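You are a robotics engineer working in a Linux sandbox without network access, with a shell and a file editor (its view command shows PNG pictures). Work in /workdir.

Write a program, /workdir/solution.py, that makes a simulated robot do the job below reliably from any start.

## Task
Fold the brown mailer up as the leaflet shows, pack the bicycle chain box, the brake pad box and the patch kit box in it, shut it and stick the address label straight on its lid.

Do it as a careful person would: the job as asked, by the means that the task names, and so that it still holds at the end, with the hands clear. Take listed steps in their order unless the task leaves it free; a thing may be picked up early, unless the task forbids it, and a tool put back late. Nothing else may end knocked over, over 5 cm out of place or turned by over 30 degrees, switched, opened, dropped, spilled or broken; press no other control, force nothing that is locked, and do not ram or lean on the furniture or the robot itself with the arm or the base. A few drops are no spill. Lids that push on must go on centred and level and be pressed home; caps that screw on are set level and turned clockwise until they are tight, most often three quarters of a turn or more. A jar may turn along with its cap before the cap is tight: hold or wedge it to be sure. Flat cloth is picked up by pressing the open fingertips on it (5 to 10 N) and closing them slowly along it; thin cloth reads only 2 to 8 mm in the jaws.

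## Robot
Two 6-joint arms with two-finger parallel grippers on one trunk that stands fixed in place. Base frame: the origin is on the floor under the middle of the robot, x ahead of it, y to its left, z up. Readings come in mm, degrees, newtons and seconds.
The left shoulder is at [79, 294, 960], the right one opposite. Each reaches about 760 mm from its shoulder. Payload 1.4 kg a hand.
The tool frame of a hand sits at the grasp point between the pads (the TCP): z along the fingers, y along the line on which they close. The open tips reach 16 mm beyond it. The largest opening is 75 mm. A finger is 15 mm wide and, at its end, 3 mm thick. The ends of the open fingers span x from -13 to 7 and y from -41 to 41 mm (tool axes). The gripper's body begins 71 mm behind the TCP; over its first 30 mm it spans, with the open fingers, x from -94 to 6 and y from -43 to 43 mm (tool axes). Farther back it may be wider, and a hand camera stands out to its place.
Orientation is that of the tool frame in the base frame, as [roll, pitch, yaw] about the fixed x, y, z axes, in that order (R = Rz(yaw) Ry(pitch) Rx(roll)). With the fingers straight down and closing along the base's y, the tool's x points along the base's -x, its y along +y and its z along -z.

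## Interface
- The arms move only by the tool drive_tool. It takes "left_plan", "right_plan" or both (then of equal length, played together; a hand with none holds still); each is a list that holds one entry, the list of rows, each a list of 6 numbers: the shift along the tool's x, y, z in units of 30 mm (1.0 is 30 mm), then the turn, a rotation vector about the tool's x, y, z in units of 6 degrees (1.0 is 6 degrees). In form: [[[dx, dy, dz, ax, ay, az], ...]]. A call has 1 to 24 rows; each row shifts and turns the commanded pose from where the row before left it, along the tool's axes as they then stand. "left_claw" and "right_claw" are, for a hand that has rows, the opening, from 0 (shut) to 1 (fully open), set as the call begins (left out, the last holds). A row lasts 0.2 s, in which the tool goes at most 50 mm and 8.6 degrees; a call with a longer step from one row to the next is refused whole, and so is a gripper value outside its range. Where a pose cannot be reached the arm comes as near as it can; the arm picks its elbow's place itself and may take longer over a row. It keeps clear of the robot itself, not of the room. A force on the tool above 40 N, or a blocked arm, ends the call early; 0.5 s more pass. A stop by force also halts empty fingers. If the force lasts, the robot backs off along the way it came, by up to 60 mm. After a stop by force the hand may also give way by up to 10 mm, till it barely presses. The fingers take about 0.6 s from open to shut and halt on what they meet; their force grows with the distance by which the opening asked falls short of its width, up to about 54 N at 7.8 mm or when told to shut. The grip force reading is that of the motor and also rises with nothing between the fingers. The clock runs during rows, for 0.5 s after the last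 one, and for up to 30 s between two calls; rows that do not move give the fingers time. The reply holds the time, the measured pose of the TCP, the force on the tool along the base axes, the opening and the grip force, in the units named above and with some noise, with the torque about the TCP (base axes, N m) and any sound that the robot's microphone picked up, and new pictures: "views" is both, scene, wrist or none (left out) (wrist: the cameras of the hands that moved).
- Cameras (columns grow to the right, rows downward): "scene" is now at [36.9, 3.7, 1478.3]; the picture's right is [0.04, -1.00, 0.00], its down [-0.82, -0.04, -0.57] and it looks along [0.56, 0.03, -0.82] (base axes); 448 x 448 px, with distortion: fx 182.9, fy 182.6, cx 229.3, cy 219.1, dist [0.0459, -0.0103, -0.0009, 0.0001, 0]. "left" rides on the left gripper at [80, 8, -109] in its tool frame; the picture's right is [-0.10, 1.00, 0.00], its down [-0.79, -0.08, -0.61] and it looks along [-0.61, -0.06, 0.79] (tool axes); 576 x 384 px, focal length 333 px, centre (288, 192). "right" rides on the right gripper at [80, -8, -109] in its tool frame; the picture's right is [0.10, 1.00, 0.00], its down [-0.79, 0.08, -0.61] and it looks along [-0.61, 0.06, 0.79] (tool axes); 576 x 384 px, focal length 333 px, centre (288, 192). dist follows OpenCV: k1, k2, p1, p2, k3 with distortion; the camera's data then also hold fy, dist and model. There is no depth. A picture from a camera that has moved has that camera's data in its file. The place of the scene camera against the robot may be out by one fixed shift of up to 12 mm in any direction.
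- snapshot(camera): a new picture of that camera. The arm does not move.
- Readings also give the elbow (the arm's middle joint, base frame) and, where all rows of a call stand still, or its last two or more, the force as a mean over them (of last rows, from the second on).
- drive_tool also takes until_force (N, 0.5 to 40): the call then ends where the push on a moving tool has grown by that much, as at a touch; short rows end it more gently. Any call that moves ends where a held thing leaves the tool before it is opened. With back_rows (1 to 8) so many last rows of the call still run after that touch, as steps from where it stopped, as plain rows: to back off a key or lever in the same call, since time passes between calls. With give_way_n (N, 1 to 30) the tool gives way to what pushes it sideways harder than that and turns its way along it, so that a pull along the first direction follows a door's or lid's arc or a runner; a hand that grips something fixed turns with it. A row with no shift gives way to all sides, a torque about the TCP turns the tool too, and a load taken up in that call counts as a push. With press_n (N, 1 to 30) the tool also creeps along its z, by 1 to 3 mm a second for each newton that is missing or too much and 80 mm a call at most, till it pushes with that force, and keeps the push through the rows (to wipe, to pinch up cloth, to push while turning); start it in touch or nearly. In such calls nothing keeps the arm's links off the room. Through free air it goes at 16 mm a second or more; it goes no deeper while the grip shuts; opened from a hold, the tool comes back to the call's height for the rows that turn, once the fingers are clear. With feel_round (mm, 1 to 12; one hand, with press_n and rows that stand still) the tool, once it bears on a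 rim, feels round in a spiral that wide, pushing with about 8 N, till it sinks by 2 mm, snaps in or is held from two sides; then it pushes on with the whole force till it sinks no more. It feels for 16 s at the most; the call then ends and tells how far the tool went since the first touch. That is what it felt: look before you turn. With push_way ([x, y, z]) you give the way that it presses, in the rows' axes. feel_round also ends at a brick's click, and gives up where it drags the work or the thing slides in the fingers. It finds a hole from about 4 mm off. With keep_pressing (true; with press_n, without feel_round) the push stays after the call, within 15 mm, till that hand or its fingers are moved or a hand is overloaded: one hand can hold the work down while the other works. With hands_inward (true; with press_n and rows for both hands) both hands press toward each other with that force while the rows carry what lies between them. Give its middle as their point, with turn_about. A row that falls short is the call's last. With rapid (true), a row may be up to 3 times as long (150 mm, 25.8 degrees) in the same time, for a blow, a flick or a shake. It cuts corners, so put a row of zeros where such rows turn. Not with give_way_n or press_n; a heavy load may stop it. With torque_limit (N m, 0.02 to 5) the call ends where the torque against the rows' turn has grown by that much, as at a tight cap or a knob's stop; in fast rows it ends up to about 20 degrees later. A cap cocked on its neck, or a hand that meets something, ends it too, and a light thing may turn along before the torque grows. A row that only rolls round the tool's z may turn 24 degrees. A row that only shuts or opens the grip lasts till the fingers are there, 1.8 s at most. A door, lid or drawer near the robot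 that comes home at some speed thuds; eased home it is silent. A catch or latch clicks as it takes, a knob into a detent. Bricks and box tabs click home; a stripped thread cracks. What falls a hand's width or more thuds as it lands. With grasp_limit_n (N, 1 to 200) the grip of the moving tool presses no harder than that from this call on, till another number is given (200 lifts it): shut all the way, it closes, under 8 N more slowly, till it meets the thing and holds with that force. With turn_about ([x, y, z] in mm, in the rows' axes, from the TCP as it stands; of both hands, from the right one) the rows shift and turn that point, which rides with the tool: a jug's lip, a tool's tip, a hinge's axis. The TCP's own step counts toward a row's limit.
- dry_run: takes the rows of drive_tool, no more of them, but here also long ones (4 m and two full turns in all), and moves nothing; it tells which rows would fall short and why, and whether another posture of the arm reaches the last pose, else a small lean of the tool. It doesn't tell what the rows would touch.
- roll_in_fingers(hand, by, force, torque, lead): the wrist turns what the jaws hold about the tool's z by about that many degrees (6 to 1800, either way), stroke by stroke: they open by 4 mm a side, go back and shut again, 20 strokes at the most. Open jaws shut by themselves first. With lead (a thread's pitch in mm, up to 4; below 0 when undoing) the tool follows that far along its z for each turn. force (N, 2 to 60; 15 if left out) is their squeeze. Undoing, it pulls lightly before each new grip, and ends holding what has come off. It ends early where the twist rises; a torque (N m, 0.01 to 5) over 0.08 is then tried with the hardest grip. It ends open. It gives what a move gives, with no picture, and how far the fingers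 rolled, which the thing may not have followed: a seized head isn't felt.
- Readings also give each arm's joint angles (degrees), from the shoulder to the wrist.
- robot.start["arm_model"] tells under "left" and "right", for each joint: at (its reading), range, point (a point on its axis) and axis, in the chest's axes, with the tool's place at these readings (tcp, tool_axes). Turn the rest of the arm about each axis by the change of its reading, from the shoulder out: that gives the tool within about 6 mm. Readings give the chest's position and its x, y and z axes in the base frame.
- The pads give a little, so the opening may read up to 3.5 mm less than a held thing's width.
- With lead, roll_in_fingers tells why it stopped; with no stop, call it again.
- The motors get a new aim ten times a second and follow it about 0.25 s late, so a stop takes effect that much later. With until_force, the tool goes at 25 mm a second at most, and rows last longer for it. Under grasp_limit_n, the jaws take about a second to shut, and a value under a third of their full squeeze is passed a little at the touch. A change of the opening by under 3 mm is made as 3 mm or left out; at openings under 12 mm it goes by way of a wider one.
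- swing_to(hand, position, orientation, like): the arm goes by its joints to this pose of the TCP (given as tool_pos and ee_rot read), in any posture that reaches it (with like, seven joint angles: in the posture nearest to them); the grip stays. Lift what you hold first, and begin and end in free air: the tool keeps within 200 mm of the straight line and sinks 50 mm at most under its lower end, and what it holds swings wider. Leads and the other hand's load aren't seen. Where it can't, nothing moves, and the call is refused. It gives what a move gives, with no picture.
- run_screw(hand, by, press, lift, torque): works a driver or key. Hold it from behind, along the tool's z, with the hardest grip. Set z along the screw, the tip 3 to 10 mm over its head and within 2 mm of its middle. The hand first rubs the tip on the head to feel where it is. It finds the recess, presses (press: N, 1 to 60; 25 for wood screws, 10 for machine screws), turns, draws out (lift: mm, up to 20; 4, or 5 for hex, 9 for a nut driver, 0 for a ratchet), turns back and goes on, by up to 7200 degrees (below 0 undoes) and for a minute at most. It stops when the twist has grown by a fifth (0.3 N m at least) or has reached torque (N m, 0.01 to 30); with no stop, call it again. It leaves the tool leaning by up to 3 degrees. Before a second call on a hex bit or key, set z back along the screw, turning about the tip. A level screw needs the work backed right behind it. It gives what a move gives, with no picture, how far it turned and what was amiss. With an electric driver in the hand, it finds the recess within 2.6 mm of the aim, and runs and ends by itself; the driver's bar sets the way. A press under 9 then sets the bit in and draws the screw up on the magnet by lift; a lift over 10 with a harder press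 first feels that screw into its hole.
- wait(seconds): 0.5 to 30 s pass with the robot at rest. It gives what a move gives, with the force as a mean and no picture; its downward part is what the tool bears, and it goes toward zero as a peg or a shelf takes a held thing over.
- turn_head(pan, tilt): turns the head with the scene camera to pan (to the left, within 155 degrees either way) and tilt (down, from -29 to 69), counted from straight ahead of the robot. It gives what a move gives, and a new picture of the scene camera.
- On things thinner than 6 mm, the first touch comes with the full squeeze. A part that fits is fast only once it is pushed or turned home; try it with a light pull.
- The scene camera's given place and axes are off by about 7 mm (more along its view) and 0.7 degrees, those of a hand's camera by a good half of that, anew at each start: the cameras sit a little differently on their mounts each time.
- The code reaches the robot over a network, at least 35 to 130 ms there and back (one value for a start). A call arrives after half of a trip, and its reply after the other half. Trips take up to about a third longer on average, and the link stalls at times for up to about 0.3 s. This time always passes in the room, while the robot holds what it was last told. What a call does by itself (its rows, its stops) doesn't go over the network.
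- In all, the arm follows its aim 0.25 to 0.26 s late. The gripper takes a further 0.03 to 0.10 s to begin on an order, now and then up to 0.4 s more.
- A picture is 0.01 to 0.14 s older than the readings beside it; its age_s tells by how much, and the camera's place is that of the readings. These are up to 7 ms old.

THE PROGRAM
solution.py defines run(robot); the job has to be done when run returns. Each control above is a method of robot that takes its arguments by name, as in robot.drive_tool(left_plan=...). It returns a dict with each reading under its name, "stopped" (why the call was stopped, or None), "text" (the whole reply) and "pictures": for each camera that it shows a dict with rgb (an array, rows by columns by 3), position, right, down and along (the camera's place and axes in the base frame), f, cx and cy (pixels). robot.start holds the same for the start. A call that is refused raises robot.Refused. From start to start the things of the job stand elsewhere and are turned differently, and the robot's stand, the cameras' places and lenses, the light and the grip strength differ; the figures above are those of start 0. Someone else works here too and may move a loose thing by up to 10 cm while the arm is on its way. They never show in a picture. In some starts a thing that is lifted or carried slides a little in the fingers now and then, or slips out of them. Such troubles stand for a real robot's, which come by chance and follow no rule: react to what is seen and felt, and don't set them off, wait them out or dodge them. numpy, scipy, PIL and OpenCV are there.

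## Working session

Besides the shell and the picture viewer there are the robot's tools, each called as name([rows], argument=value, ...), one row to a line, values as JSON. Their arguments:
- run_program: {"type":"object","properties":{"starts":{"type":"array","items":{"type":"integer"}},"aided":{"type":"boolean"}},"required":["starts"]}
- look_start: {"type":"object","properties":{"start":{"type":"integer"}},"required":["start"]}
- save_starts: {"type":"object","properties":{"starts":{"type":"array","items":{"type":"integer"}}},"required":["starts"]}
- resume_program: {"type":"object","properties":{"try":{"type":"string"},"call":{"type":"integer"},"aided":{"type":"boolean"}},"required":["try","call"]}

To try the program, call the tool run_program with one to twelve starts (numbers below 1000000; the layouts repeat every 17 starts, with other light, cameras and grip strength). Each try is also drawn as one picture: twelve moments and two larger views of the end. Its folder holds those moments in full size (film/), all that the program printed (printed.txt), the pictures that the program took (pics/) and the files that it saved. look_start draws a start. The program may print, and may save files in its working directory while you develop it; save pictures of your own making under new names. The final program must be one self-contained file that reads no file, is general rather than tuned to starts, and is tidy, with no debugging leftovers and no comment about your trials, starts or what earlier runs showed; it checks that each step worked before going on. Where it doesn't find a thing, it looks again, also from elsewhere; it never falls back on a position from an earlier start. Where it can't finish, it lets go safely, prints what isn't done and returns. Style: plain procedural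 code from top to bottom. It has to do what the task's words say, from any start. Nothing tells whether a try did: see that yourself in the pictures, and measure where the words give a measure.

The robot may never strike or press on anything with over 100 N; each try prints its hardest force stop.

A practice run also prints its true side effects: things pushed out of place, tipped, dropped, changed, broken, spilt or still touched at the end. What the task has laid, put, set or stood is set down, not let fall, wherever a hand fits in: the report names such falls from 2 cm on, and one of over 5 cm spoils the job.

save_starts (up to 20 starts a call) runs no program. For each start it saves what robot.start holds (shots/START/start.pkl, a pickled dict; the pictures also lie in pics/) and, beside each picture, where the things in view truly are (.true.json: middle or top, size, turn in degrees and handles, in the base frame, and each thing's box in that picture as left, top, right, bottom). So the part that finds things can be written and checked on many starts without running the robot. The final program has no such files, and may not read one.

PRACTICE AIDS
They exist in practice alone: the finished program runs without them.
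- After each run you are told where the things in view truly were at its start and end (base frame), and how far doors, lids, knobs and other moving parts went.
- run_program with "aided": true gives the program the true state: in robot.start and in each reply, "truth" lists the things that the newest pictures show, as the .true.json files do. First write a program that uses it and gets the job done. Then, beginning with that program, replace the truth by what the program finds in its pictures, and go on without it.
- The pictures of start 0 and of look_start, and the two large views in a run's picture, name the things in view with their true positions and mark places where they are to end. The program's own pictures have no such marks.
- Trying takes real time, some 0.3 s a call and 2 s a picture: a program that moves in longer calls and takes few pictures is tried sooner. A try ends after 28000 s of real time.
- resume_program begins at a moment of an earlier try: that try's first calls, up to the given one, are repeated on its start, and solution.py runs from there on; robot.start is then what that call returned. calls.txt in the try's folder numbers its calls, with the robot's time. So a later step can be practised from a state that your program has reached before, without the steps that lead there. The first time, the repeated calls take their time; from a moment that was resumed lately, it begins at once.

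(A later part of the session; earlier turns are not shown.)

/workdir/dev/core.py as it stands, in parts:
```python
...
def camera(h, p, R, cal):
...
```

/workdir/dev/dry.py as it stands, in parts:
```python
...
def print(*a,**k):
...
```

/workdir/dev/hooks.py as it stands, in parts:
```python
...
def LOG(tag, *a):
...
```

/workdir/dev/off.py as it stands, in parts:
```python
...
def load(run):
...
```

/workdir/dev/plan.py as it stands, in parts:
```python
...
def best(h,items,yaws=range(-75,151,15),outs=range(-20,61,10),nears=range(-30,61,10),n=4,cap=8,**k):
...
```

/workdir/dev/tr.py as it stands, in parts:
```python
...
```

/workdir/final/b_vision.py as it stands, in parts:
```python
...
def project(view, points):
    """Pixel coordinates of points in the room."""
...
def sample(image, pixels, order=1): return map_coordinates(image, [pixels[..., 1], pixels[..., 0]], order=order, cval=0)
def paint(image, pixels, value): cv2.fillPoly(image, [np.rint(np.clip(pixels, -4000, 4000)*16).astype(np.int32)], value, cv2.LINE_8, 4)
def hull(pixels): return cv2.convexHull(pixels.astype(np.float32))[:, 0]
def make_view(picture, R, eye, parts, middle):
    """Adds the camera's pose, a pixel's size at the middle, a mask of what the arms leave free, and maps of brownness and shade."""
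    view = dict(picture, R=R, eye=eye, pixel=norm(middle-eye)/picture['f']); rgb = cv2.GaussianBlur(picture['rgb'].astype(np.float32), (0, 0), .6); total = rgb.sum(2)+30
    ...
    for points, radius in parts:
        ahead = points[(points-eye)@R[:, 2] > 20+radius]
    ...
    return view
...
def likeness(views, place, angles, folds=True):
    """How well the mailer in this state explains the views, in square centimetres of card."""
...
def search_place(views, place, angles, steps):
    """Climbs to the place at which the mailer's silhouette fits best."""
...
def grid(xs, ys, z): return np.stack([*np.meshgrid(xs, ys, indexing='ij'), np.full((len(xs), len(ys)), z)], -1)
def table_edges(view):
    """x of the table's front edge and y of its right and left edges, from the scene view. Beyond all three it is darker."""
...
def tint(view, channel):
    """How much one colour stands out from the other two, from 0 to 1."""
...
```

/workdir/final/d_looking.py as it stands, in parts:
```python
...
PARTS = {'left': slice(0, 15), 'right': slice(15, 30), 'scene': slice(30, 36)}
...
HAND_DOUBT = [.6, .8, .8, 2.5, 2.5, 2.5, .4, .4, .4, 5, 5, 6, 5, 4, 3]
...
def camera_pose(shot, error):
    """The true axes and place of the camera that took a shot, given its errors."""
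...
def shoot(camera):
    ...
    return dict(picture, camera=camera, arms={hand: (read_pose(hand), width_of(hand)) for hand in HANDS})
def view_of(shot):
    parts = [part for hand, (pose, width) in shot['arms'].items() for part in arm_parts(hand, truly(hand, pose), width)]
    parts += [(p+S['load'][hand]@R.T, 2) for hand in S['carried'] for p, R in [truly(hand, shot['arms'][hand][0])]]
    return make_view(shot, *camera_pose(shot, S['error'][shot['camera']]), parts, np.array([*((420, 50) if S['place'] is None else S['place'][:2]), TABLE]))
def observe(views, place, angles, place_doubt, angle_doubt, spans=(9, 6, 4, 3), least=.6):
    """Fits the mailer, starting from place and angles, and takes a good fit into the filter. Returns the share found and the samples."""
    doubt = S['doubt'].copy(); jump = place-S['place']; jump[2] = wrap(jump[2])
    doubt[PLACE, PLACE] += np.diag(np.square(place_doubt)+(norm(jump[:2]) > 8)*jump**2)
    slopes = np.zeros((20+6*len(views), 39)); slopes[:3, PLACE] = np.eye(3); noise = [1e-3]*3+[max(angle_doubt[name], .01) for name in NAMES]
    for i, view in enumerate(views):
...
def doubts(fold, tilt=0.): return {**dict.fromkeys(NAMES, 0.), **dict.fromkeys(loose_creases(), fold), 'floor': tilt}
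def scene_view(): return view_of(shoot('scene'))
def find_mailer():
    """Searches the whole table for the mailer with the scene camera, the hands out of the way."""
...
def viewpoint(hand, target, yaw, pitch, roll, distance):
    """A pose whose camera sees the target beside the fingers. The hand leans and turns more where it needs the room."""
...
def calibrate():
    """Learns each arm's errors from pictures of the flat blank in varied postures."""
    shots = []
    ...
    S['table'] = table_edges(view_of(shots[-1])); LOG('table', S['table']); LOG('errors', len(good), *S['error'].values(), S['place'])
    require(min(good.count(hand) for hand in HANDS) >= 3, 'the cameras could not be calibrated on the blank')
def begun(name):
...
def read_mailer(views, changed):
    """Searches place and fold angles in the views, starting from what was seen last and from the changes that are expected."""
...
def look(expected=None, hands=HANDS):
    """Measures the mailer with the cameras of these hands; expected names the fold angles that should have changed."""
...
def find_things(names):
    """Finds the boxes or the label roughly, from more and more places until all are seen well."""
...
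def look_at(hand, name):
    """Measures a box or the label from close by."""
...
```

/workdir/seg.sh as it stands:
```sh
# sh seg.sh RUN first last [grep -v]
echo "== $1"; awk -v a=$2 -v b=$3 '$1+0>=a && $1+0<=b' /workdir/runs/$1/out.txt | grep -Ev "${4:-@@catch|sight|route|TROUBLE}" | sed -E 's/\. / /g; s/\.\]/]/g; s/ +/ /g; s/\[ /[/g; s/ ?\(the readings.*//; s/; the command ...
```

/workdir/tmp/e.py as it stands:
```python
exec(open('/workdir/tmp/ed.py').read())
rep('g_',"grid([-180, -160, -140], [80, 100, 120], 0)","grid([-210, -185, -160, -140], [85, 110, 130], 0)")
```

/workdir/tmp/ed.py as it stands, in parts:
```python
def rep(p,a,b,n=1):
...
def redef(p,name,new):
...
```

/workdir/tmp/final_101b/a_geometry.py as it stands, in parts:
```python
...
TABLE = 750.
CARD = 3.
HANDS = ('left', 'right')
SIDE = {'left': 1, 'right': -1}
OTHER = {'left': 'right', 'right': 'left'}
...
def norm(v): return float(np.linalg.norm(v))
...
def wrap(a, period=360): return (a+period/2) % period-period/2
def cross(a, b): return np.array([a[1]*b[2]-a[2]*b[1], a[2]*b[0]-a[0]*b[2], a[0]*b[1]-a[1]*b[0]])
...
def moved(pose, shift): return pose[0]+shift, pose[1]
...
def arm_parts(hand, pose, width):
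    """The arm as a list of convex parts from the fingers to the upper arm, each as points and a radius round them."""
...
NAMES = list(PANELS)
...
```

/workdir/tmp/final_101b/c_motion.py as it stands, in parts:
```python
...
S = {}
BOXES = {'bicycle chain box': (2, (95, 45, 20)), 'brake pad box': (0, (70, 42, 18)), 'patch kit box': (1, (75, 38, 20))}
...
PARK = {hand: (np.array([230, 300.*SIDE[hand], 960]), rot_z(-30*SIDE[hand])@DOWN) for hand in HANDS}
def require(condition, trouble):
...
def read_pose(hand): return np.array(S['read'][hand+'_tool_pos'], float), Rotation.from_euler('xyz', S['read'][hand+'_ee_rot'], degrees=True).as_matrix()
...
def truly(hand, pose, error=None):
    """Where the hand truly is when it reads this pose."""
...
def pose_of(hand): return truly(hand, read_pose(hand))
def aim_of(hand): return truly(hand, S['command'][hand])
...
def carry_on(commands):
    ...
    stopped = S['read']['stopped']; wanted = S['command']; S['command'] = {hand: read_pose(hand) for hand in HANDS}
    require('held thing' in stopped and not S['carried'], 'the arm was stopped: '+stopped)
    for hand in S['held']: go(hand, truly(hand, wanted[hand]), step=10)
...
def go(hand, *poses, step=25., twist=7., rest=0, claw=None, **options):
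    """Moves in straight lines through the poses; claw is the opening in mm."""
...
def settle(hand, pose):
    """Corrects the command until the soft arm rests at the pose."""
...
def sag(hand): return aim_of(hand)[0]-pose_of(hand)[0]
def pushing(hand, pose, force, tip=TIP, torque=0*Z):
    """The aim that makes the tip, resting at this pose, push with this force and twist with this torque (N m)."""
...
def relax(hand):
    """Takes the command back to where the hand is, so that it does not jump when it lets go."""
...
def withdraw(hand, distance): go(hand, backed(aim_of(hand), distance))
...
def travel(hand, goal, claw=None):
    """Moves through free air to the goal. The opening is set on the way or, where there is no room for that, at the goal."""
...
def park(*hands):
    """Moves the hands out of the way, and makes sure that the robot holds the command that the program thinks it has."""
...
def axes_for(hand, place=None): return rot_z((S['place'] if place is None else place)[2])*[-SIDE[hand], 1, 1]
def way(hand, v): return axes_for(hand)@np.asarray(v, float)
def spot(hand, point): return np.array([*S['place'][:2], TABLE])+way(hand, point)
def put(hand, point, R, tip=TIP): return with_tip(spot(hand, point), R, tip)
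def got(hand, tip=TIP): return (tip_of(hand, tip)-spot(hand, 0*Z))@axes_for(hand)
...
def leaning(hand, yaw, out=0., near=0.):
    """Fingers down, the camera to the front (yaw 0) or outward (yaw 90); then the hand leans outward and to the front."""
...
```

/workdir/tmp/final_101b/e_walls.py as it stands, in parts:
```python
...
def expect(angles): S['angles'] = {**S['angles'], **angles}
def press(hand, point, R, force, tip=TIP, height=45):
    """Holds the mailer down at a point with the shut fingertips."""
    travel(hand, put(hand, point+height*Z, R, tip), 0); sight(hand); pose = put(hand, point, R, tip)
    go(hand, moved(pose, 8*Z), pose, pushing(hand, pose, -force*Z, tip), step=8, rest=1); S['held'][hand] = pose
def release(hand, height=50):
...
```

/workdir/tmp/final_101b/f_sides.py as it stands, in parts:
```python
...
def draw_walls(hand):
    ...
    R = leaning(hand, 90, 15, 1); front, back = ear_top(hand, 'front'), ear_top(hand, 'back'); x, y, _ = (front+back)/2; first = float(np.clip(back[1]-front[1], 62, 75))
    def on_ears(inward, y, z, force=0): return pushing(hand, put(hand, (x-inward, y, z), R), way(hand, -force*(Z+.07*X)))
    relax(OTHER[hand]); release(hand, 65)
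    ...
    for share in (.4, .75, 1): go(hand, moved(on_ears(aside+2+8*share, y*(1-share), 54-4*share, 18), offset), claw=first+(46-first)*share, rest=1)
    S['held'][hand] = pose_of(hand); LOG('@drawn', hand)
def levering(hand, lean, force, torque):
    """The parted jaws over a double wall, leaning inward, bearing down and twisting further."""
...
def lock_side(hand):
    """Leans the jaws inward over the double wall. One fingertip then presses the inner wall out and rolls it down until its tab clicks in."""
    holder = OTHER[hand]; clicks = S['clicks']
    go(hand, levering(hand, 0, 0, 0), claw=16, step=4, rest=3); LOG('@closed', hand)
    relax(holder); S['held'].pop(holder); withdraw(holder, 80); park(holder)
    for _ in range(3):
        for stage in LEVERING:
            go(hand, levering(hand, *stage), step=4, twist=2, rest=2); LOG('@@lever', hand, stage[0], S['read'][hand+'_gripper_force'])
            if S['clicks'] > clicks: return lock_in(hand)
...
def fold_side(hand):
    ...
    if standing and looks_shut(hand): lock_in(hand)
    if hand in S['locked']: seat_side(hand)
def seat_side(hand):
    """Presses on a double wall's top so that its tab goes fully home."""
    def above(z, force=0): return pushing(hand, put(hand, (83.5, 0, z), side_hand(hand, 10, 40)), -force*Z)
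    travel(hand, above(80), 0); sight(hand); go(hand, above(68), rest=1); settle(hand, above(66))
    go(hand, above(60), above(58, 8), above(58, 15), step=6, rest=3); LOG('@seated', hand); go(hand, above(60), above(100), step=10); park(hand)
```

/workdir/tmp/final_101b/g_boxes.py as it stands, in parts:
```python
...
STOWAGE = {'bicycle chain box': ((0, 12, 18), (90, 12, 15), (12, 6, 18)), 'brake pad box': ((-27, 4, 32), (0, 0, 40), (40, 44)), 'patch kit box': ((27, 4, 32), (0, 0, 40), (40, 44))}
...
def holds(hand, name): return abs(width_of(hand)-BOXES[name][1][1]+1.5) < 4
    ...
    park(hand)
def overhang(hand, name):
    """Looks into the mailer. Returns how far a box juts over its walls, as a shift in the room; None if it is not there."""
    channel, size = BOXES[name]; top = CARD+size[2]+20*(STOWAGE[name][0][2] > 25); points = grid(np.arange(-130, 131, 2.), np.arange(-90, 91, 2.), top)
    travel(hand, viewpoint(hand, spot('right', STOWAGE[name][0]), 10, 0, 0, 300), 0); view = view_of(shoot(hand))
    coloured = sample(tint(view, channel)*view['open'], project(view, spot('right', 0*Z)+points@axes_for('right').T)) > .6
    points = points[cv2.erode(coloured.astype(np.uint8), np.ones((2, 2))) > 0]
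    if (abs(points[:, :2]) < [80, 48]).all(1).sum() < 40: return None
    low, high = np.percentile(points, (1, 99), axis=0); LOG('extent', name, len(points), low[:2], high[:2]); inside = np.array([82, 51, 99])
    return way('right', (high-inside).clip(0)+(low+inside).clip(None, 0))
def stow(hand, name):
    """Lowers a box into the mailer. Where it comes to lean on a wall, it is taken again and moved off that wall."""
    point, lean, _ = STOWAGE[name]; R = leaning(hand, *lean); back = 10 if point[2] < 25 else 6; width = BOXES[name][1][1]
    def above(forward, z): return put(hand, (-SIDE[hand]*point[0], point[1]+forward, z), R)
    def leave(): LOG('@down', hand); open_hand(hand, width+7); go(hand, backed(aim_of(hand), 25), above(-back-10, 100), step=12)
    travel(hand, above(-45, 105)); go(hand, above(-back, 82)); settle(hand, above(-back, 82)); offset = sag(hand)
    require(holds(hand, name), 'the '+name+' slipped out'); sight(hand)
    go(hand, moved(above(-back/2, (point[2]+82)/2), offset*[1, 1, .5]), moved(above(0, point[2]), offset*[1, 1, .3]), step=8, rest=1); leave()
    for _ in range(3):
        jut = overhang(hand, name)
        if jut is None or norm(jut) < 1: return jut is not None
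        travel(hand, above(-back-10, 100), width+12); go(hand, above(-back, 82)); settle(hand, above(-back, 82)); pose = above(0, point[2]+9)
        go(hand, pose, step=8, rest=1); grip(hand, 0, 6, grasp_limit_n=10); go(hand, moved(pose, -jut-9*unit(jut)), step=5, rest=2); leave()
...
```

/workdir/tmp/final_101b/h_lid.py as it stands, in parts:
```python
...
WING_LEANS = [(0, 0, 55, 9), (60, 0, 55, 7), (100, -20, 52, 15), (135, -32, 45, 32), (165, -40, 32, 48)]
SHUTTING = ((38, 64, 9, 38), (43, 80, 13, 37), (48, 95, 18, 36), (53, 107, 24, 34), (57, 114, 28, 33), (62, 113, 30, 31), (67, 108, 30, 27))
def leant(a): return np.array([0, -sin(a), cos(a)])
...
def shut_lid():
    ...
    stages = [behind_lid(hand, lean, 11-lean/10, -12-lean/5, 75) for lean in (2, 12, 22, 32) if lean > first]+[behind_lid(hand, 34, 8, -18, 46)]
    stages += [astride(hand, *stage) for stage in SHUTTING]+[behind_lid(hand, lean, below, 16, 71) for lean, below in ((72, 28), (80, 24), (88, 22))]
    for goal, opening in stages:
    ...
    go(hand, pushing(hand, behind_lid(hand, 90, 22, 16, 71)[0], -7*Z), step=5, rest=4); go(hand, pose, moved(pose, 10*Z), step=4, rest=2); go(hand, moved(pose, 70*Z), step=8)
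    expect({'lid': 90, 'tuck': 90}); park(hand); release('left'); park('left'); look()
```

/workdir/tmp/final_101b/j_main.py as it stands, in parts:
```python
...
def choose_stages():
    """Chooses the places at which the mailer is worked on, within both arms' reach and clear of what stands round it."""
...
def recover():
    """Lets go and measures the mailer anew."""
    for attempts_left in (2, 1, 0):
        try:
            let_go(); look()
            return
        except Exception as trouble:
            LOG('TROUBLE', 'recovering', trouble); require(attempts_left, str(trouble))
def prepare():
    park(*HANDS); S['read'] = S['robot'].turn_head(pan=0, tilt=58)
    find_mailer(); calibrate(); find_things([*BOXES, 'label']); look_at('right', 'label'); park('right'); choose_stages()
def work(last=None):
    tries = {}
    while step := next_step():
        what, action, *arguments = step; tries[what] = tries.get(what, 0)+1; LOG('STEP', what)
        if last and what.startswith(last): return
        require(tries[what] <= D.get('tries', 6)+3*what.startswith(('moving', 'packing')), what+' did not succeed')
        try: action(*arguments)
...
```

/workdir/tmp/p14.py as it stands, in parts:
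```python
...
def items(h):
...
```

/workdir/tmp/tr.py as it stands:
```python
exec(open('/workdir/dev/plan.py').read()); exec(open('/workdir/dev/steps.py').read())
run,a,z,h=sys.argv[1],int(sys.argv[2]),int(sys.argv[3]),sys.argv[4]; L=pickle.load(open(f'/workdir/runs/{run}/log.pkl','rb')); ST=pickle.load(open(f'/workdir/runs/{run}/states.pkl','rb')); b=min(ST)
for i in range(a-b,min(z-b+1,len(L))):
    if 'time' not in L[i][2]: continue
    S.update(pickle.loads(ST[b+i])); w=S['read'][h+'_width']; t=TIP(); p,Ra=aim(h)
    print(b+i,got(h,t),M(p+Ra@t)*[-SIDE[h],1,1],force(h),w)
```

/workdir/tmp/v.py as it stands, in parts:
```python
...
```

```bash
cd /workdir; for r in 302 304 306 311 303 313; do n=$(grep -n "STEP folding the left side wall" runs/101_start$r/out.txt | head -1 | cut -d: -f1); tail -n +$n runs/101_start$r/out.txt | grep -E "@up|@rolled|@closed|TROUBLE|!!|@@lever|@leaving|^[0-9]+ look " | sed -E 's/\. / /g; s/\.\]/]/g; s/ +/ /g; s/\[ /[/g; s/the arm was stopped: //; s/at \[.*\|//' | cut -c1-125 | sed "s/^/$r /" | awk '/click/{print; exit} {print}' | grep -v '@@lever' | head -16; done; grep -B3 -A3 TROUBLE runs/101_start311/out.txt | cut -c1-150 | head -20
```

```text
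302 438 !! he arm was blocked (hand on something outside); the commanded pose is now the measured one
302 438 TROUBLE stopped in row 24 (right hand): the arm was blocked (hand on something outside); the commanded pose is now the me
302 448 look 0.97  fw=88 bw=88 lfe=80 lbe=82 rfe=89 rbe=89 row=90 rwt=94 riw=85
302 452 !! he arm was blocked (hand on something outside); the commanded pose is now the measured one
302 452 TROUBLE stopped in row 2 (right hand): the arm was blocked (hand on something outside); the commanded pose is now the mea
302 462 look 0.97  fw=88 bw=88 lfe=80 lbe=82 rfe=89 rbe=89 row=90 rwt=94 riw=85
302 509 look 0.95  fw=89 bw=88 lfe=80 lbe~82 lwt~79 liw~23 rfe=89 rbe=89 row=90 rwt=94 riw=85
302 525 @up l [73 -1 67] [-2 1 3] w62 lfe=90 low=90 B[0 0 0] t0
302 529 @rolled l [70 5 47] [-1 -1 -0] w40 lwt=75 liw=36 lbe=90 B[0 0 0] t0
302 535 @rolled l [76 5 24] [-3 3 -8] w24 lwt=98 liw=60 B[0 0 0] t0
302 536 !! at 40 N (the readings are from after the stop); the commanded pose is now the measured one
302 539 @leaving l [77 9 27] [-0 -1 -0] w75 lfe=86 low=58 lwt=56 liw=49 lbe=86 B[2 -4 0] t0
302 540 TROUBLE stopped in row 2 (right hand): the force on the tool passed its limit at 40 N (the readings are from after the st
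302 554 look 0.93  fw=88 bw=88 lfe=85 lbe=85 low=52 lwt=56 liw=49 rfe=89 rbe=89 row=90 rwt=94 riw=85
302 567 @up l [73 -1 66] [-2 0 2] w62 lfe=89 low=89 lbe=89 B[3 -1 0] t0
302 571 @rolled l [70 2 46] [-1 1 -0] w40 lwt=62 liw=52 B[3 -1 0] t0
304 475 look 0.90  fw=90 bw=88 lfe=76 lbe~81 lwt~78 liw~21 rfe=89 rbe=89 row=90 rwt=95 riw=85
304 491 @up l [73 -0 67] [-1 -0 0] w62 lfe=90 low=90 lbe=90 fw=88 B[-1 -1 0] t0
304 495 @rolled l [69 4 48] [-2 1 -1] w40 liw=30 lwt=78 B[-1 -1 0] t0
304 501 @rolled l [77 7 24] [-2 2 -3] w23 liw=60 lwt=98 B[-1 -2 0] t0
304 502 !! at 40 N (the readings are from after the stop); the commanded pose is now the measured one
304 505 @leaving l [77 10 27] [0 -0 -0] w75 liw=51 lwt=56 lfe=86 low=58 lbe=86 B[4 -5 1] t0
304 506 TROUBLE stopped in row 2 (right hand): the force on the tool passed its limit at 40 N (the readings are from after the st
304 520 look 0.92  fw=88 bw=88 lfe=85 lbe=85 low=51 lwt=56 liw=50 rfe=89 rbe=89 row=90 rwt=95 riw=85
304 534 @up l [74 -1 66] [-2 1 0] w62 lfe=89 low=88 lbe=89 B[2 -1 0] t0
304 538 @rolled l [70 3 47] [-2 0 1] w40 liw=53 lwt=61 B[2 -1 0] t0
304 544 @rolled l [76 4 22] [-1 0 -2] w25 liw=76 lwt=84 B[2 -2 0] t0
304 545 !! ow 5 (left hand): the held thing left the tool; the commanded pose is now the measured one
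304 548 @closed l [81 5 24] [2 -2 3] w15 liw=98 lwt=74 B[2 -3 0] t0
304 554 !! heard: click
306 449 look 0.92  fw=89 bw=88 lfe~75 lbe=81 lwt~84 liw~14 rfe=89 rbe=89 row=90 rwt=94 riw=85
306 465 @up l [74 1 66] [-3 1 -0] w62 lfe=90 low=90 lbe=90 B[-1 0 0] t0
306 469 @rolled l [70 3 46] [-3 0 -2] w40 liw=22 lwt=86 B[-1 0 0] t0
306 474 !! ow 2 (left hand): the held thing left the tool; the commanded pose is now the measured one
306 477 @rolled l [76 6 22] [-2 -1 -2] w25 liw=63 lwt=95 B[0 0 0] t0
306 478 !! at 40 N (the readings are from after the stop); the commanded pose is now the measured one
306 481 @leaving l [76 9 25] [-0 1 -0] w74 liw=100 lwt=73 B[5 -8 0] t0
306 482 TROUBLE stopped in row 2 (right hand): the force on the tool passed its limit at 40 N (the readings are from after the st
306 496 look 0.92  fw=88 bw=88 lfe=85 lbe=85 low=51 lwt=56 liw=50 rfe=89 rbe=89 row=90 rwt=94 riw=85
306 511 @up l [74 1 66] [-1 -0 1] w62 lfe=90 low=90 lbe=90 B[1 -1 0] t0
306 515 @rolled l [70 3 45] [-2 1 -1] w40 liw=53 lwt=62 B[1 -1 0] t0
306 521 @rolled l [76 5 22] [-1 1 -3] w25 liw=75 lwt=83 B[1 -1 0] t0
306 522 !! ow 4 (left hand): the held thing left the tool; the commanded pose is now the measured one
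306 525 @closed l [83 6 23] [1 -1 4] w14 liw=100 lwt=73 B[1 -2 0] t0
306 532 !! heard: click
311 483 look 0.94  fw=89 bw=88 lfe=76 lbe~80 lwt~79 liw~20 rfe=89 rbe=89 row=90 rwt=95 riw=84
311 499 @up l [73 1 68] [-2 1 1] w62 lfe=90 low=90 lbe=90 B[0 0 0] t0
311 503 @rolled l [69 4 48] [-1 0 -1] w40 lwt=77 liw=30 B[0 0 0] t0
311 509 @rolled l [77 6 24] [-1 1 -5] w23 lwt=99 liw=59 B[0 0 0] t0
311 511 @closed l [82 7 26] [-0 0 2] w17 lwt=78 liw=89 B[0 0 0] t0
311 516 !! ow 6 (left hand): the held thing left the tool; the commanded pose is now the measured one
311 519 !! heard: click
303 485 look 0.94  fw=89 bw=88 lfe~78 lbe=81 lwt~88 liw~22 rfe=89 rbe=89 row=90 rwt=94 riw=85
303 501 @up l [74 -1 66] [-1 0 0] w62 lfe=89 low=90 lbe=89 B[0 0 0] t0
303 505 @rolled l [69 3 47] [-1 -0 0] w40 liw=38 lwt=72 B[0 0 0] t0
303 511 @rolled l [77 5 25] [-2 2 -5] w23 liw=60 lwt=98 B[0 0 0] t0
303 513 @closed l [81 7 25] [-1 -0 1] w16 liw=91 lwt=77 B[0 0 0] t0
303 514 !! ow 9 (left hand): the held thing left the tool; the commanded pose is now the measured one
303 521 !! heard: click
313 452 !! arm was blocked (forearm on something outside); the commanded pose is now the measured one
313 452 TROUBLE stopped in row 24 (right hand): the arm was blocked (forearm on something outside); the commanded pose is now the
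313 462 look 0.94  fw=88 bw=88 lfe=76 lbe=81 rfe=89 rbe~89 row=90 rwt=93 riw=86
313 468 look 0.91  fw=88 bw=88 lfe=76 lbe=81 rfe=89 rbe=89 row=90 rwt=93 riw=86
313 489 look 0.92  fw=89 bw=88 lfe=76 lbe=81 rfe=89 rbe=89 row=90 rwt=93 riw=86
313 534 look 0.91  fw=89 bw=88 lfe=76 lbe~81 lwt~85 liw=12 rfe=89 rbe=89 row=90 rwt=93 riw=86
313 550 @up l [73 -1 66] [-2 -1 1] w62 low=90 lbe=90 lfe=90 B[0 0 0] t0
313 554 @rolled l [69 5 47] [-1 -0 2] w41 liw=19 lwt=88 B[0 0 0] t0
313 560 @rolled l [76 8 25] [0 -0 -4] w24 liw=58 lwt=99 B[0 0 0] t0
313 562 @closed l [81 9 26] [0 -2 3] w16 liw=90 lwt=78 B[0 0 0] t0
313 563 !! ow 8 (left hand): the held thing left the tool; the commanded pose is now the measured one
313 571 !! heard: click
57 shift brake pad box [351.1 375.1 -65.9] 0 [346. 440. 0.] 
59 look at brake pad box [352. 373.3 -66.9] 0.97 err [-7.   3.3  0.1]
64 picked brake pad box 0.00 [-0.5 0.1 -0.6] 
64 TROUBLE the brake pad box is not between the fingers 
74 look 0.95 at [438. 133. -99.] err [-3.8  3.2  0.5]  | 
74 STEP moving the brake pad box aside 
76 look at brake pad box [443.9 428.5 18.8] 0.52 err [ 0.9 24.5 88.8]
--
347 sight right 0.74 99 at [415.  96. -91.] err [-4.9  3.5  0.6] 
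350 !! at 40 N (the readings are from after the stop); the commanded pose is now the measured one
353 @leaving r [124. 2. 32.] [-1. -1. 0.] w75 rwt=40 B[0 0 0] t0
354 TROUBLE the arm was stopped: stopped in row 1 (right hand): the force on the tool passed its limit at 40 N (the readings are from after the stop);
368 look 0.92 at [417.  96. -92.] err [-3.2  3.1  0.2] rwt+13 riw-11 | fw=81 bw=74 lfe=78 lbe=80 rfe=78 rbe=79 rwt=40 riw=9
368 STEP folding the right side wall 
370 sight left 0.80 40 at [416.  95. -92.] err [-4.3  2.4  0.3] rwt+13 riw-11
```

```bash
cd /workdir; python3 dev/tr.py 101_start311 346 351; python3 dev/tr.py 101_start302 435 439; python3 dev/tr.py 101_start302 450 453;  python3 dev/tr.py 101_start302 464 468; python3 dev/tr.py 101_start303 439 442; grep -E "^(43[4-9]|45[0-2]) " runs/101_start302/out.txt | cut -c1-200; sed -n '437,439p;451,453p' runs/101_start302/calls.txt | cut -c1-250
```

```text
346 L [27 -7 0] aim [ 69 -85 -54] F[ 0 1 -23] w0 R [182 -44 77] aim [181 -45 74] F[ 0 -1 0] w75 gap 133 t615
347 L [27 -7 0] aim [ 70 -84 -54] F[ 0 1 -23] w0 R [181 -44 77] aim [181 -45 74] F[ 0 -1 0] w75 gap 133 t615
348 L [27 -7 0] aim [ 70 -84 -54] F[ 0 1 -23] w0 R [137 -2 38] aim [135 0 35] F[-1 1 0] w75 gap 96 t617
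349 L [27 -7 0] aim [ 70 -84 -54] F[ 0 1 -23] w0 R [127 1 34] aim [121 2 31] F[-5 4 -5] w75 gap 88 t618
350 L [21 3 8] aim [21 3 8] F[ 0 -1 -1] w0 R [124 2 32] aim [124 2 32] F[0 0 0] w75 gap 87 t619
351 L [23 1 7] aim [21 3 8] F[ 0 0 -1] w0 R [124 2 32] aim [124 2 32] F[0 0 0] w75 gap 87 t620
435  gap 431 t764
436 R [23 -5 46] aim [23 -3 48] F[-1 1 -1] w0 gap 170 t768
437 R [25 -2 46] aim [25 -1 48] F[-1 1 -1] w0 gap 170 t768
438 R [18 0 9] aim [18 0 9] F[ 2 -1 1] w0 gap 180 t774
439 R [20 -2 7] aim [18 0 9] F[ 0 -1 0] w0 gap 180 t775
450 R [ 32 -11 40] aim [23 -3 48] F[0 2 0] w0 gap 173 t800
451 R [ 35 -13 -1] aim [111 -85 -83] F[ 0 0 -24] w0 gap 185 t805
452 R [26 -5 7] aim [26 -5 7] F[ 1 -2 0] w0 gap 184 t807
453 R [27 -6 7] aim [26 -5 7] F[ 0 -1 -1] w0 gap 184 t808
464 R [32 -6 40] aim [25 0 48] F[-2 2 -1] w0 gap 174 t833
465 R [ 35 -12 -1] aim [111 -85 -83] F[ -2 2 -23] w0 gap 184 t839
466 R [ 36 -12 -2] aim [116 -89 -87] F[ 0 0 -25] w0 gap 185 t840
467 L [188 -14 48] aim [188 -14 46] F[ 0 -1 -1] w50 R [ 36 -12 -2] aim [116 -89 -87] F[ 0 1 -25] w0 gap 132 t843
468 L [186 -18 48] aim [187 -18 46] F[ 0 -1 -1] w50 R [ 36 -13 -2] aim [118 -90 -87] F[ 0 1 -25] w0 gap 132 t843
439 R [27 -4 48] aim [23 -3 48] F[-1 1 -1] w0 gap 179 t752
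440 R [31 -6 1] aim [109 -85 -81] F[ 0 0 -21] w0 gap 196 t757
441 R [31 -6 0] aim [114 -90 -86] F[ -1 2 -24] w0 gap 197 t758
442 L [186 -11 48] aim [188 -14 46] F[1 1 0] w50 R [31 -6 0] aim [114 -90 -86] F[ -1 2 -25] w0 gap 128 t761
435 STEP folding the left side wall 
437 sight right 0.70 28 at [411.  91. -89.] err [-5.1  1.2  0.7] rwt-6 riw+6
438 !! he arm was blocked (hand on something outside); the commanded pose is now the measured one
438 TROUBLE the arm was stopped: stopped in row 24 (right hand): the arm was blocked (hand on something outside); the commanded pose is now the measured one 
450 sight right 0.55 39 at [414.  91. -89.] err [-2.   1.   0.8] rwt-6 riw+6
452 !! he arm was blocked (hand on something outside); the commanded pose is now the measured one
452 TROUBLE the arm was stopped: stopped in row 2 (right hand): the arm was blocked (hand on something outside); the commanded pose is now the measured one 
437 768.0 s snapshot
438 774.2 s drive_tool
439 775.2 s drive_tool
451 805.4 s drive_tool
452 806.9 s drive_tool
453 808.0 s drive_tool
```

```bash
cd /workdir; W=150 sh seg.sh 101_start301 914 1060 'sight|route' | sed 's/lfe=.*//' | head -48; W=150 sh seg.sh 101_start315 860 900 'sight|route' | sed 's/lfe=.*//'; python3 tmp/v.py 101_start301 870 945 877,883,891,899,906,914,925,928,935 >/dev/null
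```

```text
== 101_start301
914 @shut r [7 -59 57] [-2 -1 -4] w71 l=83 tf=63 B[-4 -1 -3] t0
926 look 0.92 at [392 83 -96] err [4.1 -1.1 0.3] lwt-6 liw+6 rwt-4 riw+4 | fw=90 bw~89 l=51 tf=59 
926 STEP shutting the lid 
933 @on top l [88 -15 55] [-0 -0 -18] w0 B[1 0 0] t0
942 @shut r [8 -21 141] [-1 1 1] w46 B[1 -1 0] t0
944 @shut r [8 -25 127] [3 -2 -1] w43 B[1 -1 0] t0
946 @shut r [8 -29 117] [2 -1 0] w43 tf=62 B[1 -1 0] t0
950 @shut r [9 -30 103] [-1 2 0] w40 l=59 tf=79 B[1 -1 0] t0
954 @shut r [4 -28 96] [1 3 -1] w37 l=65 tf=92 B[1 -1 0] t0
958 @shut r [5 -29 90] [0 6 -4] w35 l=69 B[1 -1 0] t0
962 @shut r [15 -22 79] [-0 -0 0] w34 l=72 tf=80 B[18 1 12] t0
966 @shut r [7 -29 81] [1 -1 -1] w34 tf=72 B[18 1 12] t0
971 @shut r [9 -52 72] [-1 1 -2] w71 l=76 B[18 1 12] t0
974 @shut r [7 -58 65] [-0 -0 -2] w71 l=81 B[18 1 12] t0
978 @shut r [7 -59 58] [-2 1 -6] w71 l=85 tf=58 B[18 1 12] t0
990 look 0.95 at [409 85 -84] err [4.3 -1.3 -0.1] lwt-6 liw+7 rlw+4 rwt-4 riw+4 | fw=91 bw~91 l=52 tf=58 
990 STEP shutting the lid 
999 @on top l [92 -14 55] [0 -0 -19] w0 B[1 0 0] t0
1010 @shut r [9 -21 141] [-2 7 1] w46 B[1 0 0] t0
1013 @shut r [8 -25 128] [1 -0 0] w43 B[1 0 0] t0
1015 @shut r [8 -29 118] [2 -3 -0] w43 B[1 0 0] t0
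1019 @shut r [9 -29 104] [-1 1 -2] w40 l=58 tf=79 B[1 0 0] t0
1023 @shut r [4 -28 95] [0 3 -2] w37 l=64 tf=90 B[1 0 0] t0
1027 @shut r [5 -28 90] [0 6 -4] w37 l=68 tf=92 B[1 0 0] t0
1031 @shut r [21 -17 76] [-1 0 0] w34 l=73 tf=86 B[17 5 11] t0
1035 @shut r [6 -29 81] [0 -1 -0] w34 l=71 tf=72 B[17 5 11] t0
1040 @shut r [8 -53 73] [-1 1 -1] w71 l=75 B[17 5 11] t0
1043 @shut r [8 -57 63] [-1 1 -2] w71 l=81 B[17 5 11] t0
1047 @shut r [7 -59 58] [-2 -0 -3] w71 l=84 tf=59 B[17 5 11] t0
1059 look 0.93 at [426 89 -73] err [4.5 -1.7 0.2] lwt-6 liw+7 rlw+12 rwt-4 riw+4 | fw=91 bw=91 l=52 tf=58 
1059 STEP shutting the lid 
== 101_start315
860 look 0.85 at [401 96 -95] err [3.2 -0.8 -0.5] tf-22 lwt-6 liw+6 | fw=90 bw~89 l=51 tf=55 
860 STEP bending the tuck flap 
868 TROUBLE the side wall is not between the fingers 
878 look 0.97 at [424 71 -101] err [4.2 -1.6 -0.3] lwt-5 liw+6 | fw=90 bw~91 l=51 tf=69 
878 STEP shutting the lid 
897 look 0.92 at [449 40 -115] err [2.1 -2.9 0.3] lwt-5 liw+6 | fw=91 bw~90 l=51 tf=69 
```

```bash
cd /workdir; python3 - <<'E'
exec(open('/workdir/tmp/ed.py').read())
redef('b_','make_view','''
def make_view(picture, R, eye, parts, casts):
    """Adds the camera's pose, a mask of what the arms leave free, and maps of brownness and shade to a picture.

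    casts gathers how brown grey things have looked to this camera."""
    view = dict(picture, R=R, eye=eye); rgb = cv2.GaussianBlur(picture['rgb'].astype(np.float32), (0, 0), .6); total = rgb.sum(2)+30
    free = np.ones(total.shape, np.float32); corners = np.array([(x, y, 0) for x in (-1, 1) for y in (-1, 1)])@R.T
    for points, radius in parts:
        ahead = points[(points-eye)@R[:, 2] > 20+radius]
        if len(ahead): paint(free, hull(project(view, (ahead[:, None]+corners*(radius+2.5)).reshape(-1, 3))), 0)
    red, green, blue = rgb.transpose(2, 0, 1); red = np.maximum(red, (red > 245)*(1.55*green-.55*blue))
    brown = (red-blue-2*np.maximum(red-2*green+blue-.06*total, 0))/np.minimum(total, 450); grey = brown[(free > 0) & (total > 230) & (abs(brown) < .08)]
    if len(grey) > 500: casts.append(np.percentile(grey, 40))
    brown -= np.percentile(casts or [0], 40); card = np.clip((brown-.065)/.035, -1, 1); dark = (total < 150) & (cv2.dilate(card, np.ones((7, 7))) < 1)
    view.update(colour=rgb/total[..., None], open=free, free=free*~dark, brown=brown, card=card*free*~dark, shade=np.log(total))
    return view
def ignore_floor(view, front):
    """What is dim and lies beyond the table's front edge does not count as card, however brown it is."""
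    rows, columns = np.indices(view['card'].shape); normal = cross(Y, [front, 0, TABLE]-view['eye'])@view['R']
    beyond = (columns-view['cx'])*normal[0]+(rows-view['cy'])*normal[1]+view['f']*normal[2] > 0; lit = view['shade'][(view['card'] > .9) & ~beyond]
    if len(lit): view['card'][beyond & (view['shade'] < np.percentile(lit, 75)-.45) & (view['card'] > 0)] = 0
''')
redef('d_','view_of','''
def view_of(shot):
    parts = []
    for hand, (pose, width) in shot['arms'].items():
        p, R = truly(hand, pose); parts += arm_parts(hand, (p, R), width)+[(p+S['load'][hand]@R.T, 2)]
    view = make_view(shot, *camera_pose(shot, S['error'][shot['camera']]), parts, S['casts'][shot['camera']]); ignore_floor(view, S['table'][0])
    view['pixel'] = norm([*((420, 50) if S['place'] is None else S['place'][:2]), TABLE]-view['eye'])/view['f']
    return view
''')
redef('d_','scene_view','')
redef('d_','begin','''
def forget_errors():
    S['error'] = {name: np.zeros(part.stop-part.start) for name, part in PARTS.items()}
    S['doubt'] = np.diag(np.square(HAND_DOUBT*2+[.7, .7, .7, 8, 8, 10]+[50, 50, 20.]))
def begin(robot):
    S.update(robot=robot, read=robot.start, clicks=0, things={}, packed=[], locked=set(), astray=set(), labelled=False, askew=0., held={}, carried={}, place=None, table=np.array([250., -450, 500]), angles=dict.fromkeys(NAMES, 0.))
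    S['casts'] = {name: [] for name in PARTS}
    S['command'] = {hand: read_pose(hand) for hand in HANDS}
    S['load'] = {hand: np.zeros((0, 3)) for hand in HANDS}
    forget_errors()
''')
redef('d_','find_mailer','''
def search_table(view):
    """The place on the whole table at which the mailer fits a view best."""
    front, right, left = S['table']; seeds = []
    def score(place): return likeness([view], place, S['angles'])
    for yaw in range(-260, 90, 20): seeds.append(max(((x, y, yaw) for x in np.arange(front+60, front+330, 45) for y in np.arange(right+200, left-150, 45)), key=score))
    return max((search_place([view], seed, S['angles'], (16, 8, 4, 2)) for seed in seeds), key=score)
def find_mailer():
    """Searches for the mailer with the scene camera, the hands out of the way."""
    for aside in (0, 1, 2):
        for hand in HANDS:
            if aside: travel(hand, moved(PARK[hand], np.array([-20*aside, 25*aside*SIDE[hand], 50*aside])))
            else: park(hand)
        shot = shoot('scene'); S['table'] = table_edges(view_of(shot)); view = view_of(shot); S['place'] = search_table(view)
        share = observe([view], S['place'], S['angles'], (40, 40, 20), doubts(.5), least=.35)[0]; LOG('found', S['place'], S['table'], share)
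        if share >= .35: return
    require(False, 'the mailer was not found')
''')
redef('d_','sight','''
def sighted(hand, shift=1.):
    """Refines from close by where the hand is against the mailer, by about shift. False if the mailer has clearly moved."""
    view = view_of(shoot(hand)); share, count = observe([view], S['place'], S['angles'], (shift, shift, shift/2), doubts(2., 2.*(S['angles']['floor'] > 1)), (int(10+2*shift), 9, 6, 4, 3), .65); LOG('sight', hand, share, count)
    if share >= .65: return True
    better = search_place([view], S['place'], S['angles'], (24, 12, 6)); here, there = [likeness([view], place, S['angles'], False)*100/view['pixel']**2 for place in (S['place'], better)]; LOG('@@gain', hand, (there-here)/2000, norm((better-S['place'])[:2]))
    return there < here+6000 or norm((better-S['place'])[:2]) < 15
def sight(hand, shift=1.): require(sighted(hand, shift), 'the mailer is not where it was seen')
''')
rep('d_',"""    require(min(good.count(hand) for hand in HANDS) >= 3, 'the cameras could not be calibrated on the blank')""","""    return min(good.count(hand) for hand in HANDS) >= 3""")
rep('d_','''"""Learns each arm's errors from pictures of the flat blank in varied postures."""''','''"""Learns each arm's errors from pictures of the flat blank in varied postures. Returns whether enough of them fitted."""''')
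redef('j_','prepare','''
def prepare():
    park(*HANDS)
    for attempts_left, tilt in ((2, 58), (1, 52), (0, 62)):
        S['read'] = S['robot'].turn_head(pan=0, tilt=tilt); find_mailer()
        if calibrate(): break
        require(attempts_left, 'the cameras could not be calibrated on the blank'); forget_errors()
    find_things([*BOXES, 'label']); look_at('right', 'label'); park('right'); choose_stages()
''')
# pressing
rep('e_',"""    travel(hand, put(hand, point+height*Z, R, tip), 0); sight(hand); pose = put(hand, point, R, tip)
""","""    travel(hand, put(hand, point+height*Z, R, tip), 0); sight(hand); pose = put(hand, point, R, tip); force *= min(1, 128/norm(pushing(hand, pose, -force*Z, tip)[0]-pose[0]))
""")
rep('e_','''"""Holds the mailer down at a point with the shut fingertips."""''','''"""Holds the mailer down at a point with the shut fingertips, as hard as the soft arm allows."""''')
# side walls
rep('f_',"""    def on_ears(inward, y, z, force=0): return pushing(hand, put(hand, (x-inward, y, z), R), way(hand, -force*(Z+.07*X)))""","""    def on_ears(inward, y, z, force=0, pull=0): return pushing(hand, put(hand, (x-inward, y, z), R), way(hand, -force*(Z+.07*X)-pull*Y))""")
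rep('f_',"""    S['held'][hand] = pose_of(hand); LOG('@drawn', hand)""","""    for pull in (1.5, 3, 4.5, 6, 7.5):
        if got(hand)[1] > 1.5: go(hand, moved(on_ears(aside+10, 0, 50, 18, pull), offset), step=5, rest=1); LOG('@@pulled', hand, pull)
    S['held'][hand] = pose_of(hand); LOG('@drawn', hand)""")
rep('f_',"""    holder = OTHER[hand]; clicks = S['clicks']
    go(hand, levering(hand, 0, 0, 0), claw=16, step=4, rest=3); LOG('@closed', hand)
    relax(holder); S['held'].pop(holder); withdraw(holder, 80); park(holder)
""","""    holder = OTHER[hand]; clicks = S['clicks']
    def stop_holding(): relax(holder); S['held'].pop(holder); withdraw(holder, 80); park(holder)
    if holder in S['locked']: relax(hand); stop_holding()
    go(hand, levering(hand, 0, 0, 0), claw=16, step=4, rest=3); LOG('@closed', hand)
    if holder in S['held']: stop_holding()
""")
redef('f_','seat_side','''
def seat_side(hand):
    """Presses on a double wall's top, the fingertips' width across it, so that its tab goes fully home."""
    def above(z): return put(hand, (85, -6, z), leaning(hand, 90, 5, 3))
    travel(hand, above(85), 0); sight(hand); go(hand, above(68), rest=1); settle(hand, above(66)); offset = sag(hand)*[1, 1, 0]; go(hand, moved(above(60), offset), step=6)
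    for force in (6, 12, 18):
        if got(hand)[2] > 51: go(hand, moved(pushing(hand, above(57), -force*Z), offset), step=6, rest=2)
    LOG('@seated', hand); relax(hand); go(hand, moved(aim_of(hand), 45*Z), step=10); park(hand)
''')
# boxes
redef('g_','overhang','''
def overhang(hand, name):
    """Looks into the mailer. Returns how far a box juts over its walls or into the wings' way, as a shift in the room; None if it is not there."""
    channel, size = BOXES[name]; top = CARD+size[2]+20*(STOWAGE[name][0][2] > 25); points = grid(np.arange(-130, 131, 2.), np.arange(-90, 91, 2.), top)
    travel(hand, viewpoint(hand, spot('right', STOWAGE[name][0]), 10, 0, 0, 300), 0); shot = shoot(hand); read_mailer([view_of(shot)], {}); view = view_of(shot)
    coloured = sample(tint(view, channel)*view['open'], project(view, spot('right', 0*Z)+points@axes_for('right').T)) > .6
    points = points[cv2.erode(coloured.astype(np.uint8), np.ones((2, 2))) > 0]
    if (abs(points[:, :2]) < [80, 48]).all(1).sum() < 40: return None
    low, high = np.percentile(points, (1, 99), axis=0); LOG('extent', name, len(points), low[:2], high[:2]); inside = np.array([66, 51, 99])
    return way('right', (high-inside).clip(0)+(low+inside).clip(None, 0))
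''')
rep('g_',"""    travel(hand, above(-45, 105)); go(hand, above(-back, 82)); settle(hand, above(-back, 82)); offset = sag(hand)
    require(holds(hand, name), 'the '+name+' slipped out'); sight(hand)
    go(hand, moved(above(-back/2, (point[2]+82)/2), offset*[1, 1, .5]), moved(above(0, point[2]), offset*[1, 1, .3]), step=8, rest=1); leave()
""","""    for attempts_left in (2, 1, 0):
        travel(hand, above(-45, 105)); go(hand, above(-back, 82)); settle(hand, above(-back, 82)); offset = sag(hand)
        require(holds(hand, name), 'the '+name+' slipped out')
        if sighted(hand):
            go(hand, moved(above(-back/2, (point[2]+82)/2), offset*[1, 1, .5]), moved(above(0, point[2]), offset*[1, 1, .3]), step=8, rest=1)
            if got(hand)[2] < point[2]+13: break
        LOG('@kept', hand); go(hand, moved(above(-back, 82), offset), above(-45, 115), step=12); require(attempts_left == 2, 'the '+name+' did not go down into the mailer')
        park(hand); look(hands=(OTHER[hand],))
    leave()
""")
rep('g_',"    for attempts_left in (2, 1, 0):\n        travel(hand, above(-45, 105))","    for attempts_left in (1, 0):\n        travel(hand, above(-45, 105))")
rep('g_',"require(attempts_left == 2,","require(attempts_left,")
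rep('g_',"        travel(hand, above(-back-10, 100), width+12)","        R = leaning(hand, *lean); travel(hand, above(-back-10, 100), width+12)")
rep('g_',"""    point, lean, _ = STOWAGE[name]; R = leaning(hand, *lean); back""","""    point, lean, _ = STOWAGE[name]; back""")
rep('g_',"point[1]+forward, z), R)","point[1]+forward, z), leaning(hand, *lean))")
rep('g_',"R = leaning(hand, *lean); travel(hand, above(-back-10","travel(hand, above(-back-10")
# lid
rep('h_',"(62, 113, 30, 31), (67, 108, 30, 27))","(62, 113, 30, 31), (67, 108, 30, 27), (72, 104, 30, 22), (76, 101, 30, 17))")
rep('h_',"((72, 28), (80, 24), (88, 22))","((78, 27), (83, 24), (88, 22))")
rep('h_',"expect({'lid': 90, 'tuck': 90}); park(hand); release('left'); park('left'); look()","expect({'lid': 51, 'tuck': 57}); park(hand); release('left'); park('left'); look({'lid': 90, 'tuck': 90})")
E
cat > tmp/t3.py <<'E'
exec(open('/workdir/dev/off.py').read())
import json
for d in sorted(glob.glob('/workdir/runs/101_*')+glob.glob('/workdir/runs/088_*')+glob.glob('/workdir/runs/086_*')):
    Sh=load(d.split('/')[-1]); s=[s for s in Sh if s['camera']=='scene'][0]; sh=shot(s); S['casts']={k:[] for k in PARTS}; S['table']=np.array([250.,-450,500]); t0=time.time()
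    S['table']=table_edges(view_of(sh)); v=view_of(sh); p=search_table(v); t=[t for t in s['truth'] if t['name']=='brown mailer'][0]; e=p-[*t['centre'][:2],t['yaw']]; e[2]=wrap(e[2]); S['place']=p
    print(d[-3:],e,'%.2f'%observe([v], p, S['angles'], (40, 40, 20), doubts(.5), least=.35)[0],'%.1fs'%(time.time()-t0),end=' | ')
E
timeout 560 python3 tmp/t3.py
```

```text
rt1 [-1.  -8.  -1.2] 0.95 3.7s | t12 [1.  6.  0.4] 0.95 3.6s | t14 [13.   9.   0.6] 0.95 2.9s | rt2 [ 1.  11.   1.2] 0.96 2.8s | rt5 [10.   8.  -0.2] 0.97 2.7s | rt9 [ 4.  -5.  -0.4] 0.97 3.0s | 204 [-7.   2.  -0.8] 0.97 3.5s | 207 [15.  14.  -0.4] 0.97 2.8s | 208 [ 3.   7.  -0.8] 0.95 3.3s | 211 [-11.    3.   -1.4] 0.96 3.7s | 214 [ -3. -15.   0.] 0.97 3.5s | 217 [-7.   0.   0.8] 0.97 3.7s | 219 [ -2.  -10.   -0.8] 0.95 3.6s | 220 [-1.   6.  -0.8] 0.95 3.7s | 300 [-3.   9.   1.6] 0.93 3.6s | 301 [-3.  -4.   1.2] 0.95 3.7s | 302 [ -9. -10.   0.] 0.97 3.9s | 303 [ 3.  -7.   0.6] 0.96 3.5s | 304 [-5. 13.  0.] 0.96 3.4s | 305 [1. 7. 0.] 0.95 3.2s | 306 [11. -1.  0.] 0.96 3.7s | 307 [ 9.  -1.   0.4] 0.95 3.0s | 308 [13.   1.  -0.4] 0.96 3.1s | 311 [4.  6.  0.6] 0.96 2.9s | 313 [-5.   9.  -0.6] 0.97 3.2s | 315 [ -3.  -15.    0.4] 0.97 3.7s | 
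```

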